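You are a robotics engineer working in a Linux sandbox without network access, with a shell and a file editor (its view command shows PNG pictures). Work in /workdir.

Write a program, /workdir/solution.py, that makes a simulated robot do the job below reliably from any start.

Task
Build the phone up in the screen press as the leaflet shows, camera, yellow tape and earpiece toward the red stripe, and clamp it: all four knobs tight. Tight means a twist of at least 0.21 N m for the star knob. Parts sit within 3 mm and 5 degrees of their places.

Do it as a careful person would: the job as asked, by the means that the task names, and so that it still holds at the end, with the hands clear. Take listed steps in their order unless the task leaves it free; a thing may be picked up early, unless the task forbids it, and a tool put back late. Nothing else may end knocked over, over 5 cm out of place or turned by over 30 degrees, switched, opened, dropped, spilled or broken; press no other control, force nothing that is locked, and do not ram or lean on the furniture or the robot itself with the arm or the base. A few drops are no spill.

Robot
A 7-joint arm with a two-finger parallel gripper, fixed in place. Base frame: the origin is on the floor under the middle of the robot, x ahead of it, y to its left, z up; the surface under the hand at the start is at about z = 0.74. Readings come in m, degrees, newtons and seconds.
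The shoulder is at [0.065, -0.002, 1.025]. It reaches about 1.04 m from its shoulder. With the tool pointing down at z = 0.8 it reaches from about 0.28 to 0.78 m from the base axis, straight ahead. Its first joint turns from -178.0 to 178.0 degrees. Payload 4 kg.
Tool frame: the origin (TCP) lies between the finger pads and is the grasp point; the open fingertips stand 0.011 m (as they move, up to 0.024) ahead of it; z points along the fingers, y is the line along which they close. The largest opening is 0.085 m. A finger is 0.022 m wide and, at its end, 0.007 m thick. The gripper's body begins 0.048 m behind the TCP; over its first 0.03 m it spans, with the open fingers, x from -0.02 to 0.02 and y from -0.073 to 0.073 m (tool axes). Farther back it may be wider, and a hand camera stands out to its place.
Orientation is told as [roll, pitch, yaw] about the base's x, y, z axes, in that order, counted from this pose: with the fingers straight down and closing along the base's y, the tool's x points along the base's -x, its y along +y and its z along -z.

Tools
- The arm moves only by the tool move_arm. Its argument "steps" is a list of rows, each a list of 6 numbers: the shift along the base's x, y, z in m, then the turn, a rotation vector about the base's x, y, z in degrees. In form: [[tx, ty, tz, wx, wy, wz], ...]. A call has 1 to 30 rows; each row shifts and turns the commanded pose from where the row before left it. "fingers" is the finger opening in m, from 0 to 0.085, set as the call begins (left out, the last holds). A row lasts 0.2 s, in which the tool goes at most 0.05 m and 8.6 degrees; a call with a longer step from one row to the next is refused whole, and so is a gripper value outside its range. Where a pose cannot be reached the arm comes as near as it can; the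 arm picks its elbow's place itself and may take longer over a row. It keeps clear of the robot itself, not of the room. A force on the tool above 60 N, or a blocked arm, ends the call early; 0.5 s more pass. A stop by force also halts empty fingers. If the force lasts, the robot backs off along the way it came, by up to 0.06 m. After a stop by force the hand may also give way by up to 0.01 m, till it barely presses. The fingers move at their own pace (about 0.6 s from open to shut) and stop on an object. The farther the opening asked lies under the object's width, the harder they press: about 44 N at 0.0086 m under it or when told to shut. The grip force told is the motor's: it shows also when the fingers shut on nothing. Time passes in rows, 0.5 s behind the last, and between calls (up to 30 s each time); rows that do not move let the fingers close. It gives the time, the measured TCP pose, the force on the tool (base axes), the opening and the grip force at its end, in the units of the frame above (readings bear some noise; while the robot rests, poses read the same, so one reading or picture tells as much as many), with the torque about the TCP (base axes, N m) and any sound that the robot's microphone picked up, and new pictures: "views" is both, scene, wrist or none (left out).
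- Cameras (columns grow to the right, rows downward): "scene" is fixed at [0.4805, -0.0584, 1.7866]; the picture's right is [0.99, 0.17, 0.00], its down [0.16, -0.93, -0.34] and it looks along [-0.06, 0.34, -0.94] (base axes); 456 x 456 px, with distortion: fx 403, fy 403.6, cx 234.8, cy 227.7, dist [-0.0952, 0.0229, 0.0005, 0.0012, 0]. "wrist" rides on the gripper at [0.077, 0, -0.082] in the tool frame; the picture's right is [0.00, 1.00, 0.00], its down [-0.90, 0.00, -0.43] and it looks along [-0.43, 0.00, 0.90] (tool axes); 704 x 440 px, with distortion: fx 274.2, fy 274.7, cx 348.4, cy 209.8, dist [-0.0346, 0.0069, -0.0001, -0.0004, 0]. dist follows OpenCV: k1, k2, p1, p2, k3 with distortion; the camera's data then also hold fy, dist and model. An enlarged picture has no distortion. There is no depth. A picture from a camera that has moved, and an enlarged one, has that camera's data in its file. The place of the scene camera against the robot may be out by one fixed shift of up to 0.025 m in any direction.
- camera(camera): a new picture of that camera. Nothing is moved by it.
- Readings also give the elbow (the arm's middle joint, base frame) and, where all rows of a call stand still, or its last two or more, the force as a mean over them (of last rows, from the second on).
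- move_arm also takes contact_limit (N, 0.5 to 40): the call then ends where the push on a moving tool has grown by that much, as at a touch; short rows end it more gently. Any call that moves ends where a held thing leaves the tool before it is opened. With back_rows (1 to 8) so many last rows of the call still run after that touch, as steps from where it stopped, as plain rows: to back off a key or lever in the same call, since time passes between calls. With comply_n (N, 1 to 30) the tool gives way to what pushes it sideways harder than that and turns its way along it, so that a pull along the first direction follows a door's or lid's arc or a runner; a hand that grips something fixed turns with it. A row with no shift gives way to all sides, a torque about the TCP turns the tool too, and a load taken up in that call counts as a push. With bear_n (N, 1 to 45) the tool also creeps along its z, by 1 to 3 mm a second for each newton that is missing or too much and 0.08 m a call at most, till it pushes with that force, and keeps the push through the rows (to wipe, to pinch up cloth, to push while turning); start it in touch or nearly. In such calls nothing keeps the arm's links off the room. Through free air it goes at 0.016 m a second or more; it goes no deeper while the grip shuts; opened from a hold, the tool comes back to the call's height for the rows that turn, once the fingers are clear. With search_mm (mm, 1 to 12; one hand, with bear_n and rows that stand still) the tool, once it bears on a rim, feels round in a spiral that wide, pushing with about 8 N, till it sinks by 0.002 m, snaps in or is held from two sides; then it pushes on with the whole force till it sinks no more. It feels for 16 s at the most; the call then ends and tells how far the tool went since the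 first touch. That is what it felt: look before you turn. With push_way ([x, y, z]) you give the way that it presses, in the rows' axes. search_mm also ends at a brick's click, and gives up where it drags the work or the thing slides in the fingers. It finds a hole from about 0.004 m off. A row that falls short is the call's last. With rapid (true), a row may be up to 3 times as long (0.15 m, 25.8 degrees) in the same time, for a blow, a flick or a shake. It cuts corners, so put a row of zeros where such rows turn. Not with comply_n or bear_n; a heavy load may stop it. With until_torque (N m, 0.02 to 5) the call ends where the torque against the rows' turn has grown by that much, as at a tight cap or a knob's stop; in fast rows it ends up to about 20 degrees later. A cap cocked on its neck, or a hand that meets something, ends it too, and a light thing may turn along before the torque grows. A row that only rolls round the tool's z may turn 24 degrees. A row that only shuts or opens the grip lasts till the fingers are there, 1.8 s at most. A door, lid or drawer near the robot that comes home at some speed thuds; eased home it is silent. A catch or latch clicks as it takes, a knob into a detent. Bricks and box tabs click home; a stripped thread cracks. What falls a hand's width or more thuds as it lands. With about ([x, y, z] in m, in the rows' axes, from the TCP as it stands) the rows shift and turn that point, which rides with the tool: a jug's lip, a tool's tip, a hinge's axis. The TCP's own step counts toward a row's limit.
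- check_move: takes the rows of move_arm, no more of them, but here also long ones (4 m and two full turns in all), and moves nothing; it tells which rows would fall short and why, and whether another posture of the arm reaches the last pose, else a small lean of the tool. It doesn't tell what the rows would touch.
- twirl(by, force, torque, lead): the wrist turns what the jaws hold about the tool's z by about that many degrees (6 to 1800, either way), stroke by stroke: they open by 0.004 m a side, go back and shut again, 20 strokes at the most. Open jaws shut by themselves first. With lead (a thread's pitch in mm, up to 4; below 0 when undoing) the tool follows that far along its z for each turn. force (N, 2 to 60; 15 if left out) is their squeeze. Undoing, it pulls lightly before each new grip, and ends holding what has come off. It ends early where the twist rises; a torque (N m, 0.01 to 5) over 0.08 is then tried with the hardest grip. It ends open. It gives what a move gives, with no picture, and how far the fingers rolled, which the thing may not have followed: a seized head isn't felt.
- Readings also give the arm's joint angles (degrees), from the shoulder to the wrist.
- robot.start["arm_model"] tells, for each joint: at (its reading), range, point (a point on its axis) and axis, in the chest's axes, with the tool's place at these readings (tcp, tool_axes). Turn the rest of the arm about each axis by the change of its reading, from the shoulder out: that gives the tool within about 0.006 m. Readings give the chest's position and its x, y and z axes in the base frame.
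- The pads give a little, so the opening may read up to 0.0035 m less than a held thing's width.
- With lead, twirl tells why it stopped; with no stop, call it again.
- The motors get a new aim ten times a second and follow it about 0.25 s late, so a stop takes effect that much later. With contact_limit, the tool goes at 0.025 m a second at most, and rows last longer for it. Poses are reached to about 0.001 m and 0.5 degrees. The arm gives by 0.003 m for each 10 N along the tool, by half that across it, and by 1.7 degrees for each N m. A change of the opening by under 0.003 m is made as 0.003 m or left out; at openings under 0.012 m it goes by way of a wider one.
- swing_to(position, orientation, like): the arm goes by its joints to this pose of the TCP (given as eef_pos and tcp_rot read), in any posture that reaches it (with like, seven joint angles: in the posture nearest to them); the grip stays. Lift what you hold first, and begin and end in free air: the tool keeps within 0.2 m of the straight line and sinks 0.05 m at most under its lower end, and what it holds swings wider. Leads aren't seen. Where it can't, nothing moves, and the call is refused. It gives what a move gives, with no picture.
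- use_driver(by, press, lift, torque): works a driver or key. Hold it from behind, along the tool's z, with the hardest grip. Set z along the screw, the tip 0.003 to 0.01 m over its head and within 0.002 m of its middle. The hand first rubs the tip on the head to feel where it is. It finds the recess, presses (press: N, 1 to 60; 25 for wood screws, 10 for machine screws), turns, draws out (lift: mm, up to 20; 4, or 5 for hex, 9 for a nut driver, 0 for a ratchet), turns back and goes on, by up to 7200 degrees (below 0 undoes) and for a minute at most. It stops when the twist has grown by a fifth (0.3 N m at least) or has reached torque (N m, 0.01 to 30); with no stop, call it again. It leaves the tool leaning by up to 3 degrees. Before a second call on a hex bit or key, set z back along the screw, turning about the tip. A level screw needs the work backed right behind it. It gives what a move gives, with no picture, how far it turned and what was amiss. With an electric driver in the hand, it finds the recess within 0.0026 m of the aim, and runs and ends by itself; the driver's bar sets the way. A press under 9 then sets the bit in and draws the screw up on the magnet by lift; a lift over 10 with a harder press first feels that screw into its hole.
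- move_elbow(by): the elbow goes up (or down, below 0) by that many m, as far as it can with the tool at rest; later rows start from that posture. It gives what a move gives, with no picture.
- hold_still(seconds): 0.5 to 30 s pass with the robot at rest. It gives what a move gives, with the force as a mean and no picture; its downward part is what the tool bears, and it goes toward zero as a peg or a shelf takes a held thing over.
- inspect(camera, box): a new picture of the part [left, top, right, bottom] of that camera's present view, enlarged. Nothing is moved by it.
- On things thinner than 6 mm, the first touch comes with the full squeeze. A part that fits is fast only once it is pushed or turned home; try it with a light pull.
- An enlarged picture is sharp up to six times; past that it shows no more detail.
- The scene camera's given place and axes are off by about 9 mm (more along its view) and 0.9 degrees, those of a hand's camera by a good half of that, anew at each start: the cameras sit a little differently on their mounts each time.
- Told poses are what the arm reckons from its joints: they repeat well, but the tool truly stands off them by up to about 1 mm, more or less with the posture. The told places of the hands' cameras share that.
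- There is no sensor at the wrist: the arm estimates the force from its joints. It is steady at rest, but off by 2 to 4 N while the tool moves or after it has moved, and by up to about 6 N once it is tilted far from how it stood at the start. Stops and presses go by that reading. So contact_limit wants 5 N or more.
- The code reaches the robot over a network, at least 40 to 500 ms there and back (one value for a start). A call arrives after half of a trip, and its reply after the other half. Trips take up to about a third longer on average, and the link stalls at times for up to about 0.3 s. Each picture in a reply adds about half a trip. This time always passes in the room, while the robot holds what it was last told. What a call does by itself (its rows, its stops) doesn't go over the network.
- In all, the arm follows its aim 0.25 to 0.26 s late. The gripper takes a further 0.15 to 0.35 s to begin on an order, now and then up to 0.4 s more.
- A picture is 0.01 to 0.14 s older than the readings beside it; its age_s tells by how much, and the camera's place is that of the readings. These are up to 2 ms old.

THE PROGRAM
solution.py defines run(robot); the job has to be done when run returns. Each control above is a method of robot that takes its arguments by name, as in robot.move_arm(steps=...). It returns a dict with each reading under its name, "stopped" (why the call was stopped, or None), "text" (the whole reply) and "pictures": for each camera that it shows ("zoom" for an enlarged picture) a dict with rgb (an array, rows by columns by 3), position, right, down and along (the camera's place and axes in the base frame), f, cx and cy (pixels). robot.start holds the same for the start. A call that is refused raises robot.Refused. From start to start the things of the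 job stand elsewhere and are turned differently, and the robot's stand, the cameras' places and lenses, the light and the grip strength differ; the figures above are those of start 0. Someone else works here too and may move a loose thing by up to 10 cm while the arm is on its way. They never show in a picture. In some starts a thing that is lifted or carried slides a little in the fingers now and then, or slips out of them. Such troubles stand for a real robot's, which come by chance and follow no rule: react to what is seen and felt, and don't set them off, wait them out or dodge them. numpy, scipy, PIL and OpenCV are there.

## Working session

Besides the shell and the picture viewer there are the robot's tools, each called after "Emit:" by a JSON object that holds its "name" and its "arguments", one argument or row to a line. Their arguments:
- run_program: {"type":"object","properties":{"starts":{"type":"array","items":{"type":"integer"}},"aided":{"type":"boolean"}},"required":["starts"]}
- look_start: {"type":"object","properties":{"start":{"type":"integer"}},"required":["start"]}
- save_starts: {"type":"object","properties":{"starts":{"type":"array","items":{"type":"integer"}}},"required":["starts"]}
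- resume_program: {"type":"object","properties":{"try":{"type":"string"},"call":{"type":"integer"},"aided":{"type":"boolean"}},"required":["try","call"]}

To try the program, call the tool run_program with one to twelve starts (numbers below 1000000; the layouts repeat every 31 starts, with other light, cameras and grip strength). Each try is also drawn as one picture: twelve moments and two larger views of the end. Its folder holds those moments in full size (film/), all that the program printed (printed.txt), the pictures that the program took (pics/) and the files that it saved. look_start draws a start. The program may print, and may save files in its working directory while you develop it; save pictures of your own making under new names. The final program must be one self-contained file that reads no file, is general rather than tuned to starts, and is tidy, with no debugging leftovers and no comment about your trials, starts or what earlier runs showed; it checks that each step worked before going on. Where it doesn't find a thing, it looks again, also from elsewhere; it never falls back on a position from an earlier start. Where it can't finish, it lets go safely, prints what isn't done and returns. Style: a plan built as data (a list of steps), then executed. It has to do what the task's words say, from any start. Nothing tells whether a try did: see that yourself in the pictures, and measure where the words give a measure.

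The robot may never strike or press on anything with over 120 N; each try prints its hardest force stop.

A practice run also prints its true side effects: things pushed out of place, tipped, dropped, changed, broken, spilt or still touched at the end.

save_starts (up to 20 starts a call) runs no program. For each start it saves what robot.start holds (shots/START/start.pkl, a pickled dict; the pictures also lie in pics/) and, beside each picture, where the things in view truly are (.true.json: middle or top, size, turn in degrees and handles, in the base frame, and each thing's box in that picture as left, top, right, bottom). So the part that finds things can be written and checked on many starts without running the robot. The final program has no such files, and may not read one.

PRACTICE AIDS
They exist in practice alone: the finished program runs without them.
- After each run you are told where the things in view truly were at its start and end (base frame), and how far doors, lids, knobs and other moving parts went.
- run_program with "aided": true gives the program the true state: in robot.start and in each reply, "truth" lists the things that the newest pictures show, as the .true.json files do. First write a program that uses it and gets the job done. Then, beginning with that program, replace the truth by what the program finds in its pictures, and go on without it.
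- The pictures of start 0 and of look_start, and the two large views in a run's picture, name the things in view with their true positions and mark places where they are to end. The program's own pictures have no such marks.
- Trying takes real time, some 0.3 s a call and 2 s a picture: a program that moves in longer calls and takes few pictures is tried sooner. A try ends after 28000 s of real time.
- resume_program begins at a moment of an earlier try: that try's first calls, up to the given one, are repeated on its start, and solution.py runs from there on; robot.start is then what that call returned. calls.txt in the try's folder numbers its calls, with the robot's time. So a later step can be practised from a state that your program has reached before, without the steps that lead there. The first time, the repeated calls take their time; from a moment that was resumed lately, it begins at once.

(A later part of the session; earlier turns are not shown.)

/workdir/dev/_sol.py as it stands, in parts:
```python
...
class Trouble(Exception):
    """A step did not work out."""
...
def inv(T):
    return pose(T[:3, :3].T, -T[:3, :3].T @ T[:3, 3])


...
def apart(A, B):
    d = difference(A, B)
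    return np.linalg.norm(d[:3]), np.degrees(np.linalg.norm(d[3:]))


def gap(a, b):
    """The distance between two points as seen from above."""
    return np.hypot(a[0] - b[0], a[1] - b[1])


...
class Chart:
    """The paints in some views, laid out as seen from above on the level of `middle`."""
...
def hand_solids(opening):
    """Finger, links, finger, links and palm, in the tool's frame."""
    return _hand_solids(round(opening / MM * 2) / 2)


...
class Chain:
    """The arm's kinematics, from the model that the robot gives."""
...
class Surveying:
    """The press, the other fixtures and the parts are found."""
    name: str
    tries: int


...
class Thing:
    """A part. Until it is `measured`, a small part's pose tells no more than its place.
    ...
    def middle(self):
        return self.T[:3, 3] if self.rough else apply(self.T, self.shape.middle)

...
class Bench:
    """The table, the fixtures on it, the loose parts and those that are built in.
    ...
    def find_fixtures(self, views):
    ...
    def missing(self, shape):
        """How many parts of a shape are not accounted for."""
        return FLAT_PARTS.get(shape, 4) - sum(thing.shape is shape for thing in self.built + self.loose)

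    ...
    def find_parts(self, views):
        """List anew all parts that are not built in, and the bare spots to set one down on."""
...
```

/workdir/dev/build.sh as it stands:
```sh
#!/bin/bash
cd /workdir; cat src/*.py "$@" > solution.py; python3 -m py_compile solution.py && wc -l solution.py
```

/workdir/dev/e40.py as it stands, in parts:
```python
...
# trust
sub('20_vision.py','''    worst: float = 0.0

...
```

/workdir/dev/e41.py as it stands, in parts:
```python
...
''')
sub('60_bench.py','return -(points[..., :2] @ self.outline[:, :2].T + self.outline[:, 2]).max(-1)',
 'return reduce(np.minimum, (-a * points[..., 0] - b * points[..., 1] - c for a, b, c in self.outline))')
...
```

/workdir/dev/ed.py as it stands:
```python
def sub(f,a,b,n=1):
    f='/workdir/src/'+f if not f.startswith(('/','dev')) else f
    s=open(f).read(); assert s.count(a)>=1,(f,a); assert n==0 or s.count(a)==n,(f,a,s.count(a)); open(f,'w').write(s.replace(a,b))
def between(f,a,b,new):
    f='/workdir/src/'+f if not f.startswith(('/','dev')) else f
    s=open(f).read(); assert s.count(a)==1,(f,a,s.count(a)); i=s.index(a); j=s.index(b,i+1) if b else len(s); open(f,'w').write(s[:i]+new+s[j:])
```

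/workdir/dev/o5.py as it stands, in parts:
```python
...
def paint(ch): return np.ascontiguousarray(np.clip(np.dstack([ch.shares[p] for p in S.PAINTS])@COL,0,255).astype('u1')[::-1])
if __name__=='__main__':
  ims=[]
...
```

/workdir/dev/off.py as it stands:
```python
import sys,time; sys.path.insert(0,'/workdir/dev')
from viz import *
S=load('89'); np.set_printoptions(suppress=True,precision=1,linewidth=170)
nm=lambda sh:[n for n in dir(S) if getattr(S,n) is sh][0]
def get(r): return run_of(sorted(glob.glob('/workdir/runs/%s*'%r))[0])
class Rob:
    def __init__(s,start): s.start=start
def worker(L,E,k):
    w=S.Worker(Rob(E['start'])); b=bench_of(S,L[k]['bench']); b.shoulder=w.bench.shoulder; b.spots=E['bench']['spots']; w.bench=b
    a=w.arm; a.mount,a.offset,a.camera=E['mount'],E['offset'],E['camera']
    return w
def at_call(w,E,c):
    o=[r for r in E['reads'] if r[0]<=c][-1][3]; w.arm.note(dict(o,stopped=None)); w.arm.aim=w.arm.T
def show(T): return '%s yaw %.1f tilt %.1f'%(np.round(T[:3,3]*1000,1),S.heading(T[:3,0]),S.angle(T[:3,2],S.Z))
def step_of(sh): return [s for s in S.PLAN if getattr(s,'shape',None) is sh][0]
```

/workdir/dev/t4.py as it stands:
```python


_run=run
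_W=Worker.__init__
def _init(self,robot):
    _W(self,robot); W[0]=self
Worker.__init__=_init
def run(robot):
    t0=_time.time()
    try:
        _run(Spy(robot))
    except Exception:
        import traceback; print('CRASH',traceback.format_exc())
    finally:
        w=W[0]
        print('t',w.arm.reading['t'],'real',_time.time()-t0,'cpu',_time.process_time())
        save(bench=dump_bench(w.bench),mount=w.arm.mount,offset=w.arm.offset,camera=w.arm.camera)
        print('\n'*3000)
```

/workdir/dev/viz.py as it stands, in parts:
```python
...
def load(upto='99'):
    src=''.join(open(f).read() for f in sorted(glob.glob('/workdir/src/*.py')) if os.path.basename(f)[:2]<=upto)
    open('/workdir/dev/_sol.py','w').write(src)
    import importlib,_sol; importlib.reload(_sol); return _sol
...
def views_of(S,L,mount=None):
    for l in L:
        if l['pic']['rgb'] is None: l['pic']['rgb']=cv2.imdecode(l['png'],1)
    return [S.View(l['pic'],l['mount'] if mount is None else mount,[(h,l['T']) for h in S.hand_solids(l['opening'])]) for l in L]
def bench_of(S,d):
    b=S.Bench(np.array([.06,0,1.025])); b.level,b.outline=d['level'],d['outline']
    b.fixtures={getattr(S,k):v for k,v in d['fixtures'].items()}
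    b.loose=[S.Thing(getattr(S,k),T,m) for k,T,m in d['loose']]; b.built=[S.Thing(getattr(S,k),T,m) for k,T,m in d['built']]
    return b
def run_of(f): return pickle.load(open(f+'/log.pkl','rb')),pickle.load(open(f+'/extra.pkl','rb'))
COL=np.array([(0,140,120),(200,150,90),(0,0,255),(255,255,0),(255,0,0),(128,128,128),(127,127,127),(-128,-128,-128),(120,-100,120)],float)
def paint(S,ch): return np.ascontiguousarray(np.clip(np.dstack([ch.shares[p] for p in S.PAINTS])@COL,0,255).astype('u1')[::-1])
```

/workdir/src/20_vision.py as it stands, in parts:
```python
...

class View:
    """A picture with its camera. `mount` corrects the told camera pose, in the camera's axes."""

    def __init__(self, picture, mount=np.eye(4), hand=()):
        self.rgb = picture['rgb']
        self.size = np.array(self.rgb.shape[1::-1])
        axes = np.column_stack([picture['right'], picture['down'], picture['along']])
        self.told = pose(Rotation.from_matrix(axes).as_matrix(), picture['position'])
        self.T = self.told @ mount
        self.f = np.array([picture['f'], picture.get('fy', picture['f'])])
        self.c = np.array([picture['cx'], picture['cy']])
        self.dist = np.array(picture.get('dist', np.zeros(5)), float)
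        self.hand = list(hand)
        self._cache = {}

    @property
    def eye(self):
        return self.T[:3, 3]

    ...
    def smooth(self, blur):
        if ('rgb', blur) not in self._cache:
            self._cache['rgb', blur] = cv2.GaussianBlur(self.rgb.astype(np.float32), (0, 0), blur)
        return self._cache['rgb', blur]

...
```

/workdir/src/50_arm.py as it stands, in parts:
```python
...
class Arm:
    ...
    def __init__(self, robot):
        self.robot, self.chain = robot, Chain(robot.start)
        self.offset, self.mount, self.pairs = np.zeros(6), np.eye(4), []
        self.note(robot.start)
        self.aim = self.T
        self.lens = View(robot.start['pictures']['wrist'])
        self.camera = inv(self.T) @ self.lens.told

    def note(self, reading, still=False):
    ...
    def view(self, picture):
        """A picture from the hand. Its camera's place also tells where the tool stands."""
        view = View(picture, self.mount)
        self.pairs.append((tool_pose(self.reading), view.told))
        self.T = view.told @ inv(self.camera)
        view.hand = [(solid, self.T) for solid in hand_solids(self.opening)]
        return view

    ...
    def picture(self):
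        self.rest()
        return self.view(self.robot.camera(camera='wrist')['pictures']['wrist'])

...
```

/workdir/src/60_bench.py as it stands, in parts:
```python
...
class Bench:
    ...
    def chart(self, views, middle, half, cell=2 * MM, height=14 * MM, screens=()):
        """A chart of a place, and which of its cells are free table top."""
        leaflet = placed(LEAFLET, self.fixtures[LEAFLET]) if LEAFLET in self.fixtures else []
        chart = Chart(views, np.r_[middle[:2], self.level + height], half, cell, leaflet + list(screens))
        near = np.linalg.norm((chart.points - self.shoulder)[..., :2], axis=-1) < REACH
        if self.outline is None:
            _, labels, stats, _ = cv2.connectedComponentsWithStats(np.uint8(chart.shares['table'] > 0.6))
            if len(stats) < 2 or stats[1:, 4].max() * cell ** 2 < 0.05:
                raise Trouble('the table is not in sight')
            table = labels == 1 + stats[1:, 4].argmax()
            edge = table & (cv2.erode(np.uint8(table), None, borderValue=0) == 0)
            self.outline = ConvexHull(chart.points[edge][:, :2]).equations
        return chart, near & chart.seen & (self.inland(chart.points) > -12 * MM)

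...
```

```bash
cd /workdir/dev && cat c1.py c2.py r5.py rd.py; ls ../runs | tail -30; df -h /workdir; free -m
```

```text
import sys; sys.path.insert(0,'dev')
from off import *
import json
ims=[]; rows=[]
for n in sorted(map(int,os.listdir('shots'))):
    st=pickle.load(open('shots/%d/start.pkl'%n,'rb')); p=st['pictures']['wrist']; rgb=cv2.GaussianBlur(p['rgb'].astype('f4'),(0,0),1.5)+6
    r,g,b=cv2.split(rgb); red,blue,light=np.log(r/g),np.log(b/g),r+g+b
    t=(red<-0.1)&(blue<0.12)&(blue>-0.25)&(light>150); w=(red>0.1)&(red<0.55)&(red-blue>0.55)&(light>200)
    noise=np.std((p['rgb'].astype('f4')-cv2.GaussianBlur(p['rgb'].astype('f4'),(0,0),1.5))[...,1][cv2.erode(np.uint8(t),np.ones((9,9)))>0])
    row=(n,t.mean(),np.median(red[t]),np.median(blue[t]),np.median(light[t])/3,np.median(red[w]),np.median(blue[w]),np.median(light[w])/3,noise,p['f']); rows.append(row)
    im=cv2.resize(p['rgb'],None,fx=0.3,fy=0.3,interpolation=cv2.INTER_AREA); cv2.putText(im,str(n),(2,14),0,.5,(255,255,0),1); ims.append(im)
rows=np.array(rows); np.set_printoptions(precision=2,linewidth=200)
print(rows[np.argsort(rows[:,2]-rows[:,3])][[*range(8),*range(36,42),*range(-12,0)]])
print(np.percentile(rows,[0,10,50,90,100],axis=0))
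print('wood-table', np.percentile(np.c_[rows[:,5]-rows[:,2],rows[:,6]-rows[:,3]],[0,10,50,90,100],axis=0))
mont(ims,'dev/m.png',10)
import sys; sys.path.insert(0,'dev')
from off import *
np.set_printoptions(precision=2,linewidth=220)
def stat(rgb):
    rgb=cv2.GaussianBlur(rgb.astype('f4'),(0,0),1.5)+6
    r,g,b=cv2.split(rgb); red,blue,light=np.log(r/g),np.log(b/g),r+g+b
    t=(red<-0.1)&(blue<0.12)&(blue>-0.25)&(light>150)
    return (np.median(red[t]),np.median(blue[t]),np.median(light[t])/3,(rgb.max(2)>255).mean()) if t.mean()>0.05 else (np.nan,)*4
for r in sys.argv[1:]:
    L,E=get(r); rows=np.array([stat(E['start']['pictures']['wrist']['rgb'])]+[stat(cv2.imdecode(l['png'],1)) for l in L[:60:3]])
    print(r); print(rows.T)
import sys; sys.path.insert(0,'dev')
from viz import *
S=load('89'); np.set_printoptions(suppress=True,precision=2,linewidth=170); ims=[]
for a in sys.argv[1:]:
    r,k=a.split(':'); k=int(k); L,E=run_of(sorted(glob.glob('runs/%s*'%r))[0]); l=L[k]; v=views_of(S,[l])[0]; b=bench_of(S,l['bench'])
    items=[(getattr(S,l['held'][0]),l['T']@l['held'][1])] if l['held'] else []
    im=overlay(S,v,items,b.bodies()); cv2.putText(im,'%s %s #%d'%(a,l['tag'],l['call']),(5,18),0,.6,(255,255,0),2); ims.append(im)
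mont(ims,'dev/m.png',3)
import pickle,sys,glob,numpy as np
np.set_printoptions(suppress=True,precision=1,linewidth=200)
E=pickle.load(open(sorted(glob.glob('/workdir/runs/%s*'%sys.argv[1]))[0]+'/extra.pkl','rb'))
for c,n,k,o in E['reads']:
    if int(sys.argv[2])<=c<=int(sys.argv[3]) and n not in('camera','inspect'):
        st=np.array(k.get('steps',[[0]*6])).sum(0)*[1e3,1e3,1e3,1,1,1]
        print(c,n[:8],st if n=='move_arm' else k.get('position',''),{a:b for a,b in k.items() if a in('fingers','contact_limit','bear_n')} or '',np.array(o['eef_pos'])*1e3,o['tcp_rot'],'F',o['wrist_force'],'op %.1f'%(o['opening']*1e3),np.array(o['joint angles']).round().astype(int),(o.get('stopped') or '')[:50])
038_start12
038_start14
038_start15
038_start16
039_start14
040_start1
040_start11
040_start12
040_start13
040_start14
040_start15
040_start16
040_start17
040_start18
040_start19
040_start33
040_start4
041_start1
041_start13
041_start14
041_start15
041_start17
041_start4
042_start16
042_start36
042_start37
042_start38
042_start39
042_start40
042_start41
Filesystem      Size  Used Avail Use% Mounted on
/dev/vda        252G   11G   71G  14% /
               total        used        free      shared  buff/cache   available
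Mem:            3984         385        2884          13         968        3598
Swap:              0           0           0
```

```bash
cd /workdir && mkdir -p old/src_042 && cp src/*.py old/src_042/ && cat > dev/c3.py <<'EOF'
import sys; sys.path.insert(0,'dev')
from off import *
TABLE_HUE=np.array([-0.32,-0.09])
def wb(rgb):
    r, g, b = cv2.split(cv2.GaussianBlur(rgb.astype(np.float32), (0, 0), 1.5) + 6)
    hues = np.c_[np.log(r / g).ravel(), np.log(b / g).ravel()]
    hue = TABLE_HUE
    for reach in (0.2, 0.15, 0.1, 0.06, 0.04):
        near = hues[np.linalg.norm(hues - hue, axis=1) < reach]
        hue = np.median(near, 0)
    return hue,len(near)/len(hues)
rows=[]
for n in sorted(map(int,os.listdir('shots'))):
    st=pickle.load(open('shots/%d/start.pkl'%n,'rb')); p=st['pictures']['wrist']; rgb=cv2.GaussianBlur(p['rgb'].astype('f4'),(0,0),1.5)+6
    r,g,b=cv2.split(rgb); red,blue,light=np.log(r/g),np.log(b/g),r+g+b
    t=(red<-0.1)&(blue<0.12)&(blue>-0.25)&(light>150)
    h,s=wb(p['rgb']); rows.append((n,np.median(red[t]),np.median(blue[t]),*h,s,np.median(light[t])/3,(p['rgb'].min(2)>250).mean()))
rows=np.array(rows); np.set_printoptions(precision=2,linewidth=200)
print(np.abs(rows[:,1:3]-rows[:,3:5]).max(0),rows[:,5].min())
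print(rows[np.argsort(-np.abs(rows[:,1:3]-rows[:,3:5]).max(1))[:6]])
print(rows[np.argsort(rows[:,6])[[0,1,2,3,-6,-5,-4,-3,-2,-1]]])
EOF
python3 dev/c3.py
cat > dev/c4.py <<'EOF'
import sys; sys.path.insert(0,'dev')
from off import *
L,E=get(sys.argv[1]); k=next((i for i,l in enumerate(L) if l['tag']!='sweep'),len(L)); print(k,[l['tag'][:3] for l in L[:40]])
vs=views_of(S,L[:k]); b=S.Bench(np.array([.06,0,1.025]))
ch=S.Chart(vs,np.r_[.06,0,0.754],1.08,0.0025)
cv2.imwrite('dev/m.png',paint(S,ch)[...,::-1])
_,lab,st,_=cv2.connectedComponentsWithStats(np.uint8(ch.shares['table']>0.6)); print(np.sort(st[1:,4])[::-1][:10]*0.0025**2*1e4)
EOF
python3 dev/c4.py 042_start38
```

```text
[0.04 0.  ] 0.13621190599173555
[[ 95.    -0.31  -0.07  -0.35  -0.07   0.17 101.57   0.  ]
 [ 96.    -0.32  -0.07  -0.35  -0.07   0.15 108.05   0.  ]
 [  2.    -0.32  -0.09  -0.35  -0.09   0.2  116.27   0.  ]
 [ 79.    -0.29  -0.12  -0.32  -0.12   0.18 106.41   0.  ]
 [110.    -0.29  -0.09  -0.32  -0.09   0.2   89.28   0.  ]
 [ 18.    -0.34  -0.12  -0.37  -0.12   0.19  98.79   0.  ]]
[[103.    -0.35  -0.12  -0.38  -0.12   0.22  75.19   0.  ]
 [  4.    -0.37  -0.12  -0.38  -0.12   0.24  83.24   0.  ]
 [  0.    -0.34  -0.07  -0.35  -0.07   0.22  85.55   0.  ]
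 [ 76.    -0.36  -0.1   -0.36  -0.1    0.23  88.22   0.  ]
 [ 74.    -0.34  -0.08  -0.34  -0.08   0.18 134.55   0.  ]
 [ 64.    -0.26  -0.12  -0.27  -0.12   0.18 137.16   0.  ]
 [ 43.    -0.34  -0.04  -0.35  -0.03   0.23 140.59   0.  ]
 [ 99.    -0.3   -0.08  -0.3   -0.07   0.15 140.66   0.  ]
 [ 13.    -0.33  -0.07  -0.33  -0.06   0.17 145.38   0.  ]
 [ 32.    -0.25  -0.14  -0.27  -0.14   0.18 197.91   0.11]]
7 ['swe', 'swe', 'swe', 'swe', 'swe', 'swe', 'swe', 'cal', 'cal', 'cal', 'cal', 'cal', 'cal', 'cal', 'swe', 'swe', 'swe', 'swe', 'swe', 'swe', 'swe', 'cal', 'cal', 'cal', 'cal', 'cal', 'cal', 'cal', 'swe', 'swe', 'swe', 'swe', 'swe', 'swe', 'swe', 'cal', 'cal', 'cal', 'cal', 'cal']
[2758.8 2220.1    4.4    4.2    1.8    0.7    0.6    0.4    0.2    0.2]
```

View /workdir/dev/m.png

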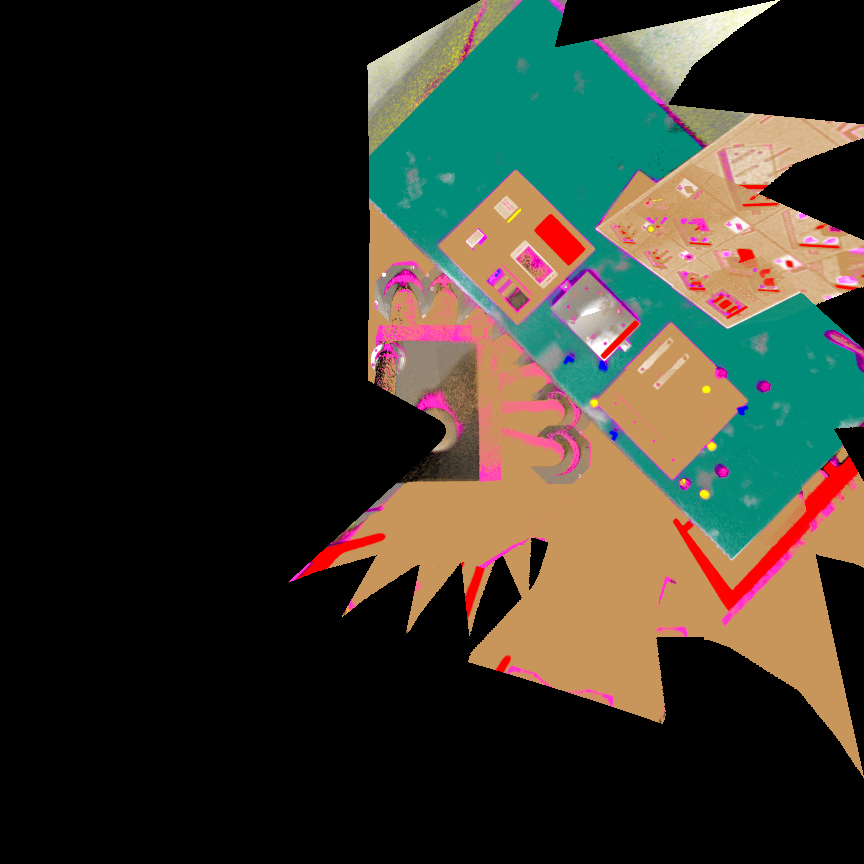

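```bash
cd /workdir && echo "print(np.percentile(rows[:,3:5],[0,10,50,90,100],axis=0))" >> dev/c3.py && python3 dev/c3.py | tail -5
cd dev && python3 - <<'EOF'
from ed import *
sub('20_vision.py','''class View:
    """A picture with its camera. `mount` corrects the told camera pose, in the camera's axes."""

    def __init__(self, picture, mount=np.eye(4), hand=()):
        self.rgb = picture['rgb']
''','''TABLE_HUE = np.array([-0.34, -0.09])


def white_balance(rgb):
    """Gains for red, green and blue that give the table in a picture its usual hue, log(r / g) and log(b / g)."""
    r, g, b = cv2.split(cv2.GaussianBlur(np.float32(rgb), (0, 0), 1.5) + 6)
    hues, hue = np.log(np.c_[(r / g).ravel(), (b / g).ravel()]), TABLE_HUE
    for reach in (0.2, 0.15, 0.1, 0.06):
        near = np.linalg.norm(hues - hue, axis=1) < reach
        if near.mean() > 0.05:
            hue = np.median(hues[near], 0)
    gains = np.exp(np.insert(TABLE_HUE - hue, 1, 0))
    return np.float32(gains / gains.min())


class View:
    """A picture with its camera. `mount` corrects the told camera pose, in the camera's axes."""

    def __init__(self, picture, mount=np.eye(4), gains=np.ones(3, np.float32)):
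        self.rgb, self.gains = picture['rgb'], gains
''')
sub('20_vision.py','''        self.hand = list(hand)
        self._cache = {}
''','''        self.hand, self._cache = [], {}
''')
sub('20_vision.py','''cv2.GaussianBlur(self.rgb.astype(np.float32), (0, 0), blur)
        return''','''cv2.GaussianBlur(np.minimum(self.rgb * self.gains, 255), (0, 0), blur)
        return''')
sub('50_arm.py','''        self.camera = inv(self.T) @ self.lens.told
''','''        self.camera, self.gains = inv(self.T) @ self.lens.told, white_balance(self.lens.rgb)
''')
sub('50_arm.py','view = View(picture, self.mount)','view = View(picture, self.mount, self.gains)')
sub('60_bench.py','''            if len(stats) < 2 or stats[1:, 4].max() * cell ** 2 < 0.05:
                raise Trouble('the table is not in sight')
            table = labels == 1 + stats[1:, 4].argmax()
''','''            table = (labels > 0) & (stats[labels, 4] * cell ** 2 > 0.02)
            if not table.any():
                raise Trouble('the table is not in sight')
''')
s=open('viz.py').read()
s=s.replace('''    return [S.View(l['pic'],l['mount'] if mount is None else mount,[(h,l['T']) for h in S.hand_solids(l['opening'])]) for l in L]
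''','''    out=[]
    for l in L:
        v=S.View(l['pic'],l['mount'] if mount is None else mount,S.white_balance(l['start_rgb']) if WB[0] else np.ones(3,'f4')); v.hand=[(h,l['T']) for h in S.hand_solids(l['opening'])]; out.append(v)
    return out
WB=[True]
''').replace('''def run_of(f): return pickle.load(open(f+'/log.pkl','rb')),pickle.load(open(f+'/extra.pkl','rb'))''','''def run_of(f):
    L,E=pickle.load(open(f+'/log.pkl','rb')),pickle.load(open(f+'/extra.pkl','rb'))
    for l in L: l['start_rgb']=E['start']['pictures']['wrist']['rgb']
    return L,E''')
open('viz.py','w').write(s)
EOF
cd .. && python3 dev/c4.py 042_start38
```

```text
[[-0.41 -0.18]
 [-0.38 -0.14]
 [-0.33 -0.09]
 [-0.29 -0.05]
 [-0.18  0.  ]]
7 ['swe', 'swe', 'swe', 'swe', 'swe', 'swe', 'swe', 'cal', 'cal', 'cal', 'cal', 'cal', 'cal', 'cal', 'swe', 'swe', 'swe', 'swe', 'swe', 'swe', 'swe', 'cal', 'cal', 'cal', 'cal', 'cal', 'cal', 'cal', 'swe', 'swe', 'swe', 'swe', 'swe', 'swe', 'swe', 'cal', 'cal', 'cal', 'cal', 'cal']
[6513.9    0.6    0.4    0.3    0.2    0.1    0.1    0.1    0.1    0.1]
```

View /workdir/dev/m.png

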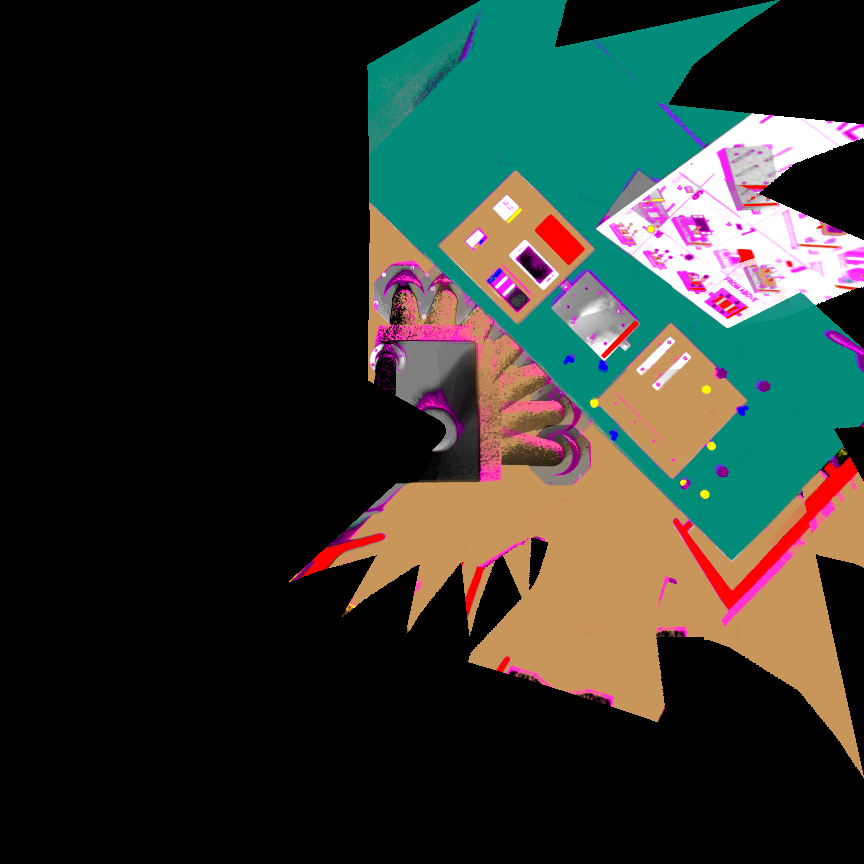

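```bash
cd /workdir && sed -i 's/TABLE_HUE = np.array(\[-0.34, -0.09\])/TABLE_HUE = np.array([-0.33, -0.09])/' src/20_vision.py && mkdir -p dev/sweeps && cat > dev/sv0.py <<'EOF'
import sys; sys.path.insert(0,'dev')
from off import *
done=set(os.path.basename(f)[:-4] for f in glob.glob('dev/sweeps/*.pkl'))
for r in sorted(glob.glob('runs/0[3-9]*_start*'))[::-1]:
    n=r.split('start')[1]
    if n in done or not os.path.exists(r+'/extra.pkl'): continue
    try: L,E=run_of(r)
    except Exception as e: print(r,e); continue
    if not L or L[0]['tag']!='sweep' or 'start' not in E: continue
    k=next((i for i,l in enumerate(L) if l['tag']!='sweep'),len(L)); j=next((i for i,l in enumerate(L) if l['tag'] not in('sweep','calibrate')),None)
    pickle.dump(dict(L=L[:k],cal=L[k:k+7],bench=L[j]['bench'] if j else None,mount=E['mount'],start=E['start']),open('dev/sweeps/%s.pkl'%n,'wb')); done.add(n); print(r,k,j)
EOF
python3 dev/sv0.py; ls runs/041_start1; head -c 1500 shots/38/pics/*wrist*.true.json; ls shots/38/pics
```

```text
runs/042_start41 7 14
runs/042_start40 6 13
runs/042_start39 8 15
runs/042_start38 7 None
runs/042_start37 7 14
runs/042_start36 7 14
runs/042_start16 7 14
runs/041_start4 7 14
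runs/041_start17 8 15
runs/041_start15 7 14
runs/041_start14 6 13
runs/041_start13 9 16
runs/041_start1 7 14
runs/040_start33 8 15
runs/040_start19 6 13
runs/040_start18 7 14
runs/040_start12 7 14
runs/040_start11 7 14
runs/038_start10 7 14
runs/034_start7 7 14
runs/034_start3 9 16
runs/034_start0 7 14
runs/031_start9 6 13
runs/031_start8 8 15
runs/031_start6 7 14
runs/031_start5 7 14
runs/031_start2 7 14
calls.txt
extra.pkl
film
film.png
log.pkl
pics
printed.txt
solution.py
{"time_s": 0.0, "things": [{"name": "gold phone housing", "centre": [0.254, 0.357, 0.76], "size": [0.124, 0.058, 0.008], "yaw": -46.0, "tilt": 0, "foot_top_z": [0.756, 0.764]}, {"name": "blue logic board", "centre": [0.173, 0.483, 0.758], "size": [0.037, 0.05, 0.004], "yaw": -46.0, "tilt": 0, "foot_top_z": [0.756, 0.76]}, {"name": "flat phone battery", "centre": [0.252, 0.56, 0.758], "size": [0.057, 0.05, 0.005], "yaw": -46.0, "tilt": 0, "foot_top_z": [0.756, 0.761]}, {"name": "new phone screen", "centre": [0.319, 0.419, 0.758], "size": [0.124, 0.058, 0.003], "yaw": -46.0, "tilt": 0, "foot_top_z": [0.756, 0.759], "box": [453, -26, 511, 8]}, {"name": "orange pressure pad", "centre": [0.383, 0.482, 0.76], "size": [0.124, 0.058, 0.009], "yaw": -46.0, "tilt": 0, "foot_top_z": [0.756, 0.765], "box": [491, -25, 627, 77]}, {"name": "blue corner stop", "centre": [0.515, -0.011, 0.751], "size": [0.021, 0.021, 0.023], "yaw": -27.0, "tilt": 0, "foot_top_z": [0.74, 0.763], "box": [129, 129, 154, 149]}, {"name": "blue corner stop", "centre": [0.405, 0.176, 0.751], "size": [0.021, 0.021, 0.023], "yaw": 58.0, "tilt": 0, "foot_top_z": [0.74, 0.763], "box": [266, 17, 289, 49]}, {"name": "blue corner stop", "centre": [0.843, 0.049, 0.759], "size": [0.021, 0.021, 0.023], "yaw": 104.0, "tilt": 0, "foot_top_z": [0.748, 0.771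], "box": [233, 317, 242, 333]}, {"name": "blue corner stop", "centre": [0.489, 0.162, 0.746], "size": [0.021, 0.021, 0.023], "yaw": 155.0, "tilt": 43, "foot_top_z": [0.728, 0000_scene.json
000_scene.png
000_scene.true.json
000_wrist.json
000_wrist.png
000_wrist.true.json
```

```bash
cd /workdir && cat > dev/sv.py <<'EOF'
"""offline survey: sv.py 'gain spec' starts...   spec = r,g,b linear gains applied on the sRGB values"""
import sys; sys.path.insert(0,'dev')
from off import *
import json,copy
def truth(n):
    out=[]
    for m in (n,n%31,n%31+31,n%31+62,n%31+93):
        for f in glob.glob('shots/%d/pics/*.true.json'%m):
            for t in json.load(open(f))['things']:
                if 'centre' in t and not any(t['name']==o['name'] and np.hypot(*(np.array(t['centre'])-o['centre'])[:2])<0.004 for o in out): out.append(t)
        if out: return out
KIND={'housing':'HOUSING','board':'BOARD','battery':'BATTERY','phone screen':'SCREEN','pad':'PAD','stop':'STOP','knob':'KNOB','spacer':'SPACER',' bar':'BAR'}
def survey(n,g=None,draw=False):
    D=pickle.load(open('dev/sweeps/%d.pkl'%n,'rb')); L=D['L']
    st=D['start']['pictures']['wrist']['rgb']
    f=(lambda im:im) if g is None else (lambda im:np.clip(im*np.array(g),0,255).astype('u1'))
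    for l in L: l['pic']['rgb']=f(cv2.imdecode(l['png'],1)); l['start_rgb']=f(st)
    vs=views_of(S,L); b=S.Bench(S.Chain(D['start']).shoulder); msg=[]
    try: b.find_fixtures(vs)
    except S.Trouble as e: return ['T '+str(e)]
    ref=D['bench']
    if S.PRESS not in b.fixtures: return ['no press']
    if ref:
        d=S.apart(b.press,ref['fixtures']['PRESS'])
        if d[0]>0.02 or d[1]>4: msg.append('press off %.0f mm %.0f deg'%(d[0]*1e3,d[1]))
        vs=views_of(S,L,D['mount']); b.level=ref['level']; b.fixtures={S.PRESS:ref['fixtures']['PRESS']}; b.find_fixtures(vs)
        for k,T in ref['fixtures'].items():
            sh=getattr(S,k)
            if sh not in b.fixtures: msg.append('no '+k)
            else:
                d=S.apart(b.fixtures[sh],T)
                if d[0]>0.006 or d[1]>2: msg.append('%s off %.0f mm %.0f deg'%(k,d[0]*1e3,d[1]))
    if len(b.fixtures)<4: msg.append('fixtures %s'%[nm(s) for s in b.fixtures])
    b.find_parts(vs)
    tr=truth(n); have=list(b.loose)
    for t in tr or []:
        k=next((v for a,v in KIND.items() if a in t['name']),None)
        if not k or 'press' in t['name'].replace('pressure',''): continue
        c=[h for h in have if nm(h.shape)==k and S.gap(h.middle,t['centre'])<0.025]
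        if c: have.remove(min(c,key=lambda h:S.gap(h.middle,t['centre'])))
        else: msg.append('miss %s %s'%(k,t['centre'][:2]))
    msg+=['short %s %d'%(nm(s),b.missing(s)) for s in list(S.FLAT_PARTS)+list(S.SMALL_PARTS) if b.missing(s)]
    if ref:
        for h in have:
            if not any(k==nm(h.shape) and S.gap(h.middle,S.Thing(h.shape,T,m).middle)<0.02 for k,T,m in ref['loose']): msg.append('new %s %s'%(nm(h.shape),np.round(h.middle[:2]*1e3)))
    if draw: cv2.imwrite('dev/m.png',paint(S,S.Chart(vs,np.r_[.4,0.2,0.754],0.7,0.0015))[...,::-1])
    return msg
if __name__=='__main__':
    ns=list(map(int,sys.argv[2:])) or sorted(int(os.path.basename(f)[:-4]) for f in glob.glob('dev/sweeps/*.pkl'))
    g=None if sys.argv[1]=='-' else list(map(float,sys.argv[1].split(',')))
    for n in ns: print(n,sys.argv[1],survey(n,g,len(ns)==1),flush=True)
EOF
time python3 dev/sv.py -
```

```text
0 - []
1 - []
2 - []
3 - []
4 - ['LEAFLET off 6 mm 0 deg']
5 - []
6 - []
7 - []
8 - []
9 - []
10 - []
11 - ['new KNOB [601. -20.]']
12 - []
13 - []
14 - []
15 - []
16 - []
17 - []
18 - []
19 - []
33 - []
36 - []
37 - []
38 - []
39 - []
40 - []
41 - []
real	5m40.246s
user	5m44.365s
sys	0m9.336s
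```

```bash
cd /workdir && (for g in 1.2,1,0.85 0.87,1,1.15 0.55,0.55,0.55; do python3 dev/sv.py $g 0 4 5 11 13 17 38 40; done > /tmp/a.txt &  for g in 1.5,1.5,1.5 1.9,1.9,1.9 2.3,2.2,2.1; do python3 dev/sv.py $g 0 4 5 11 13 17 38 40; done > /tmp/b.txt; wait); cat /tmp/a.txt /tmp/b.txt | cut -c1-250
```

```text
0 1.2,1,0.85 []
4 1.2,1,0.85 ['press off 715 mm 102 deg', 'no LEAFLET', 'no RACK', "fixtures ['PRESS', 'TRAY']", 'miss HOUSING [0.196, 0.417]', 'miss BOARD [0.133, 0.553]', 'miss BATTERY [0.221, 0.619]', 'miss SCREEN [0.268, 0.471]', 'miss BAR [0.601, 0.234]', 'miss
5 1.2,1,0.85 []
11 1.2,1,0.85 ['new KNOB [601. -21.]']
13 1.2,1,0.85 ['press off 218 mm 92 deg', 'LEAFLET off 226 mm 65 deg', 'no RACK', "fixtures ['PRESS', 'LEAFLET', 'TRAY']", 'miss HOUSING [0.253, 0.294]', 'miss BATTERY [0.245, 0.497]', 'miss SCREEN [0.316, 0.359]', 'miss STOP [0.32, 0.111]', 'miss ST
17 1.2,1,0.85 []
38 1.2,1,0.85 ['T the table is not in sight']
40 1.2,1,0.85 []
0 0.87,1,1.15 []
4 0.87,1,1.15 ['LEAFLET off 6 mm 0 deg']
5 0.87,1,1.15 ['no press']
11 0.87,1,1.15 ['new KNOB [-41. 579.]']
13 0.87,1,1.15 []
17 0.87,1,1.15 []
38 0.87,1,1.15 []
40 0.87,1,1.15 []
0 0.55,0.55,0.55 []
4 0.55,0.55,0.55 []
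5 0.55,0.55,0.55 []
11 0.55,0.55,0.55 ['new KNOB [601. -20.]']
13 0.55,0.55,0.55 []
17 0.55,0.55,0.55 []
38 0.55,0.55,0.55 []
40 0.55,0.55,0.55 []
0 1.5,1.5,1.5 []
4 1.5,1.5,1.5 ['LEAFLET off 6 mm 0 deg']
5 1.5,1.5,1.5 ['miss SPACER [0.651, 0.139]', 'new SPACER [514.  41.]']
11 1.5,1.5,1.5 ['new KNOB [602. -21.]']
13 1.5,1.5,1.5 ['no TRAY', 'RACK off 562 mm 179 deg', "fixtures ['PRESS', 'LEAFLET', 'RACK']", 'miss BOARD [0.169, 0.418]', 'miss STOP [0.807, 0.027]', 'miss STOP [0.586, -0.134]', 'miss BAR [0.624, 0.119]', 'miss BAR [0.663, 0.079]', 'miss SPACER [0
17 1.5,1.5,1.5 ['no RACK', "fixtures ['PRESS', 'LEAFLET', 'TRAY']", 'miss BAR [0.522, 0.221]', 'new BAR [496. 844.]', 'new KNOB [529. -45.]']
38 1.5,1.5,1.5 ['miss SPACER [0.755, 0.103]']
40 1.5,1.5,1.5 ['miss SPACER [0.732, 0.199]', 'new SPACER [639. 192.]']
0 1.9,1.9,1.9 ['no RACK', "fixtures ['PRESS', 'LEAFLET', 'TRAY']", 'miss STOP [0.728, 0.164]', 'miss BAR [0.663, 0.22]', 'miss SPACER [0.472, 0.114]', 'short STOP 1', 'new BAR [584. 826.]', 'new SPACER [575.  50.]']
4 1.9,1.9,1.9 ['LEAFLET off 6 mm 0 deg', 'new KNOB [555.  15.]']
5 1.9,1.9,1.9 ['no RACK', "fixtures ['PRESS', 'LEAFLET', 'TRAY']", 'miss STOP [0.649, 0.001]', 'miss BAR [0.593, 0.221]', 'miss SPACER [0.772, 0.16]', 'miss SPACER [0.651, 0.139]', 'miss KNOB [0.677, 0.3]', 'short STOP 1', 'new BAR [630. 298.]', 'new
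11 1.9,1.9,1.9 ['no TRAY', 'RACK off 624 mm 177 deg', "fixtures ['PRESS', 'LEAFLET', 'RACK']", 'miss BOARD [0.169, 0.58]', 'miss STOP [0.588, 0.14]', 'miss STOP [0.709, -0.09]', 'miss BAR [0.659, 0.225]', 'miss BAR [0.699, 0.185]', 'miss SPACER [0.82
13 1.9,1.9,1.9 ['no press']
17 1.9,1.9,1.9 ['no TRAY', 'no RACK', "fixtures ['PRESS', 'LEAFLET']", 'miss BOARD [0.019, 0.551]', 'miss PAD [0.229, 0.558]', 'miss STOP [0.479, 0.094]', 'miss STOP [0.614, -0.032]', 'miss BAR [0.482, 0.26]', 'miss BAR [0.522, 0.221]', 'miss SPACER 
38 1.9,1.9,1.9 ["fixtures ['LEAFLET', 'PRESS', 'TRAY']", 'miss BAR [0.624, 0.189]', 'miss BAR [0.663, 0.15]', 'miss SPACER [0.467, 0.07]', 'miss SPACER [0.755, 0.103]', 'miss SPACER [0.769, -0.042]']
40 1.9,1.9,1.9 ['no RACK', "fixtures ['PRESS', 'LEAFLET', 'TRAY']", 'miss STOP [0.658, 0.147]', 'miss SPACER [0.732, 0.199]', 'short STOP 1', 'new SPACER [114. 642.]']
0 2.3,2.2,2.1 ['no RACK', "fixtures ['PRESS', 'LEAFLET', 'TRAY']", 'miss PAD [0.368, 0.561]', 'miss STOP [0.728, 0.164]', 'miss BAR [0.624, 0.26]', 'miss BAR [0.663, 0.22]', 'miss SPACER [0.54, 0.049]', 'miss SPACER [0.472, 0.114]', 'short PAD 1', 's
4 2.3,2.2,2.1 ['LEAFLET off 6 mm 0 deg', 'no TRAY', 'no RACK', "fixtures ['PRESS', 'LEAFLET']", 'miss BOARD [0.133, 0.553]', 'miss PAD [0.341, 0.524]', 'miss STOP [0.353, 0.267]', 'miss BAR [0.601, 0.234]', 'miss BAR [0.639, 0.193]', 'miss SPACER [0.
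5 2.3,2.2,2.1 ['no TRAY', 'no RACK', "fixtures ['PRESS', 'LEAFLET']", 'miss BOARD [0.097, 0.529]', 'miss PAD [0.306, 0.55]', 'miss STOP [0.649, 0.001]', 'miss STOP [0.299, 0.267]', 'miss STOP [0.427, 0.098]', 'miss BAR [0.593, 0.221]', 'miss SPACER [
11 2.3,2.2,2.1 ['no TRAY', 'no RACK', "fixtures ['PRESS', 'LEAFLET']", 'miss PAD [0.379, 0.571]', 'miss STOP [0.588, 0.14]', 'miss BAR [0.699, 0.185]', 'miss SPACER [0.826, 0.126]', 'miss SPACER [0.748, 0.16]', 'miss KNOB [0.656, 0.092]', 'short PAD 
13 2.3,2.2,2.1 ['no press']
17 2.3,2.2,2.1 ['no TRAY', 'no RACK', "fixtures ['PRESS', 'LEAFLET']", 'miss HOUSING [0.104, 0.428]', 'miss BOARD [0.019, 0.551]', 'miss PAD [0.229, 0.558]', 'miss STOP [0.338, 0.485]', 'miss STOP [0.239, 0.282]', 'miss STOP [0.479, 0.094]', 'miss ST
38 2.3,2.2,2.1 ["fixtures ['LEAFLET', 'PRESS']", 'miss HOUSING [0.254, 0.357]', 'miss BOARD [0.173, 0.483]', 'miss STOP [0.515, -0.011]', 'miss STOP [0.405, 0.176]', 'miss STOP [0.843, 0.049]', 'miss STOP [0.489, 0.162]', 'miss BAR [0.624, 0.189]', '
40 2.3,2.2,2.1 ['no TRAY', 'RACK off 563 mm 177 deg', "fixtures ['PRESS', 'LEAFLET', 'RACK']", 'miss BOARD [0.166, 0.635]', 'miss PAD [0.375, 0.626]', 'miss STOP [0.661, 0.423]', 'miss STOP [0.658, 0.147]', 'miss BAR [0.624, 0.331]', 'miss BAR [0.663
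```

```bash
cd /workdir/dev && python3 - <<'EOF'
from ed import *
between('20_vision.py',"    hues, hue = np.log(","    gains = np.exp",'''    ticks = np.arange(-0.4, 0.41, 0.02)
    counts = np.histogram2d(np.log(r / g).ravel() - TABLE_HUE[0], np.log(b / g).ravel() - TABLE_HUE[1],
                            [np.r_[ticks - 0.01, 0.41]] * 2)[0]
    likely = cv2.GaussianBlur(counts, (0, 0), 1.5) * np.exp(-np.add.outer(ticks ** 2, ticks ** 2) / 0.05)
    red, blue = ticks[np.array(np.unravel_index(likely.argmax(), likely.shape))]
''')
sub('20_vision.py',"    gains = np.exp(np.insert(TABLE_HUE - hue, 1, 0))\n","    gains = np.exp([-red, 0, -blue])\n")
EOF
cd .. && cat > dev/c5.py <<'EOF'
import sys; sys.path.insert(0,'dev')
from off import *
np.set_printoptions(precision=2,linewidth=200)
rows=[]
for n in sorted(map(int,os.listdir('shots'))):
    st=pickle.load(open('shots/%d/start.pkl'%n,'rb')); p=st['pictures']['wrist']; rgb=cv2.GaussianBlur(p['rgb'].astype('f4'),(0,0),1.5)+6
    r,g,b=cv2.split(rgb); red,blue,light=np.log(r/g),np.log(b/g),r+g+b
    t=(red<-0.1)&(blue<0.12)&(blue>-0.25)&(light>150); ref=np.array([np.median(red[t]),np.median(blue[t])])
    row=[n]
    for c in ((1,1,1),(1.15,1,.9),(.9,1,1.12),(1.6,1.6,1.6)):
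        G=np.log(S.white_balance(np.clip(p['rgb']*np.array(c),0,255).astype('u1'))*np.array(c)); row+=list(ref+G[[0,2]]-G[1]-S.TABLE_HUE)
    rows.append(row)
rows=np.array(rows); print(np.percentile(rows[:,1:],[0,5,50,95,100],axis=0))
EOF
python3 dev/c5.py; python3 dev/sv.py 1.2,1,0.85 4 13 38 | cut -c1-200;  python3 dev/sv.py 0.87,1,1.15 5 | cut -c1-200
```

```text
[[-0.01 -0.01  0.01 -0.02 -0.02  0.   -0.22 -0.13]
 [-0.   -0.01  0.02 -0.01 -0.01  0.    0.   -0.01]
 [ 0.01 -0.    0.03 -0.    0.    0.01  0.01  0.  ]
 [ 0.02  0.01  0.05  0.    0.01  0.02  0.03  0.01]
 [ 0.03  0.01  0.06  0.01  0.02  0.02  0.04  0.01]]
4 1.2,1,0.85 ['LEAFLET off 6 mm 0 deg']
13 1.2,1,0.85 []
38 1.2,1,0.85 []
5 0.87,1,1.15 []
```

```bash
cd /workdir && dev/build.sh dev/rec.py dev/t4.py
```

```text
2493 solution.py
```

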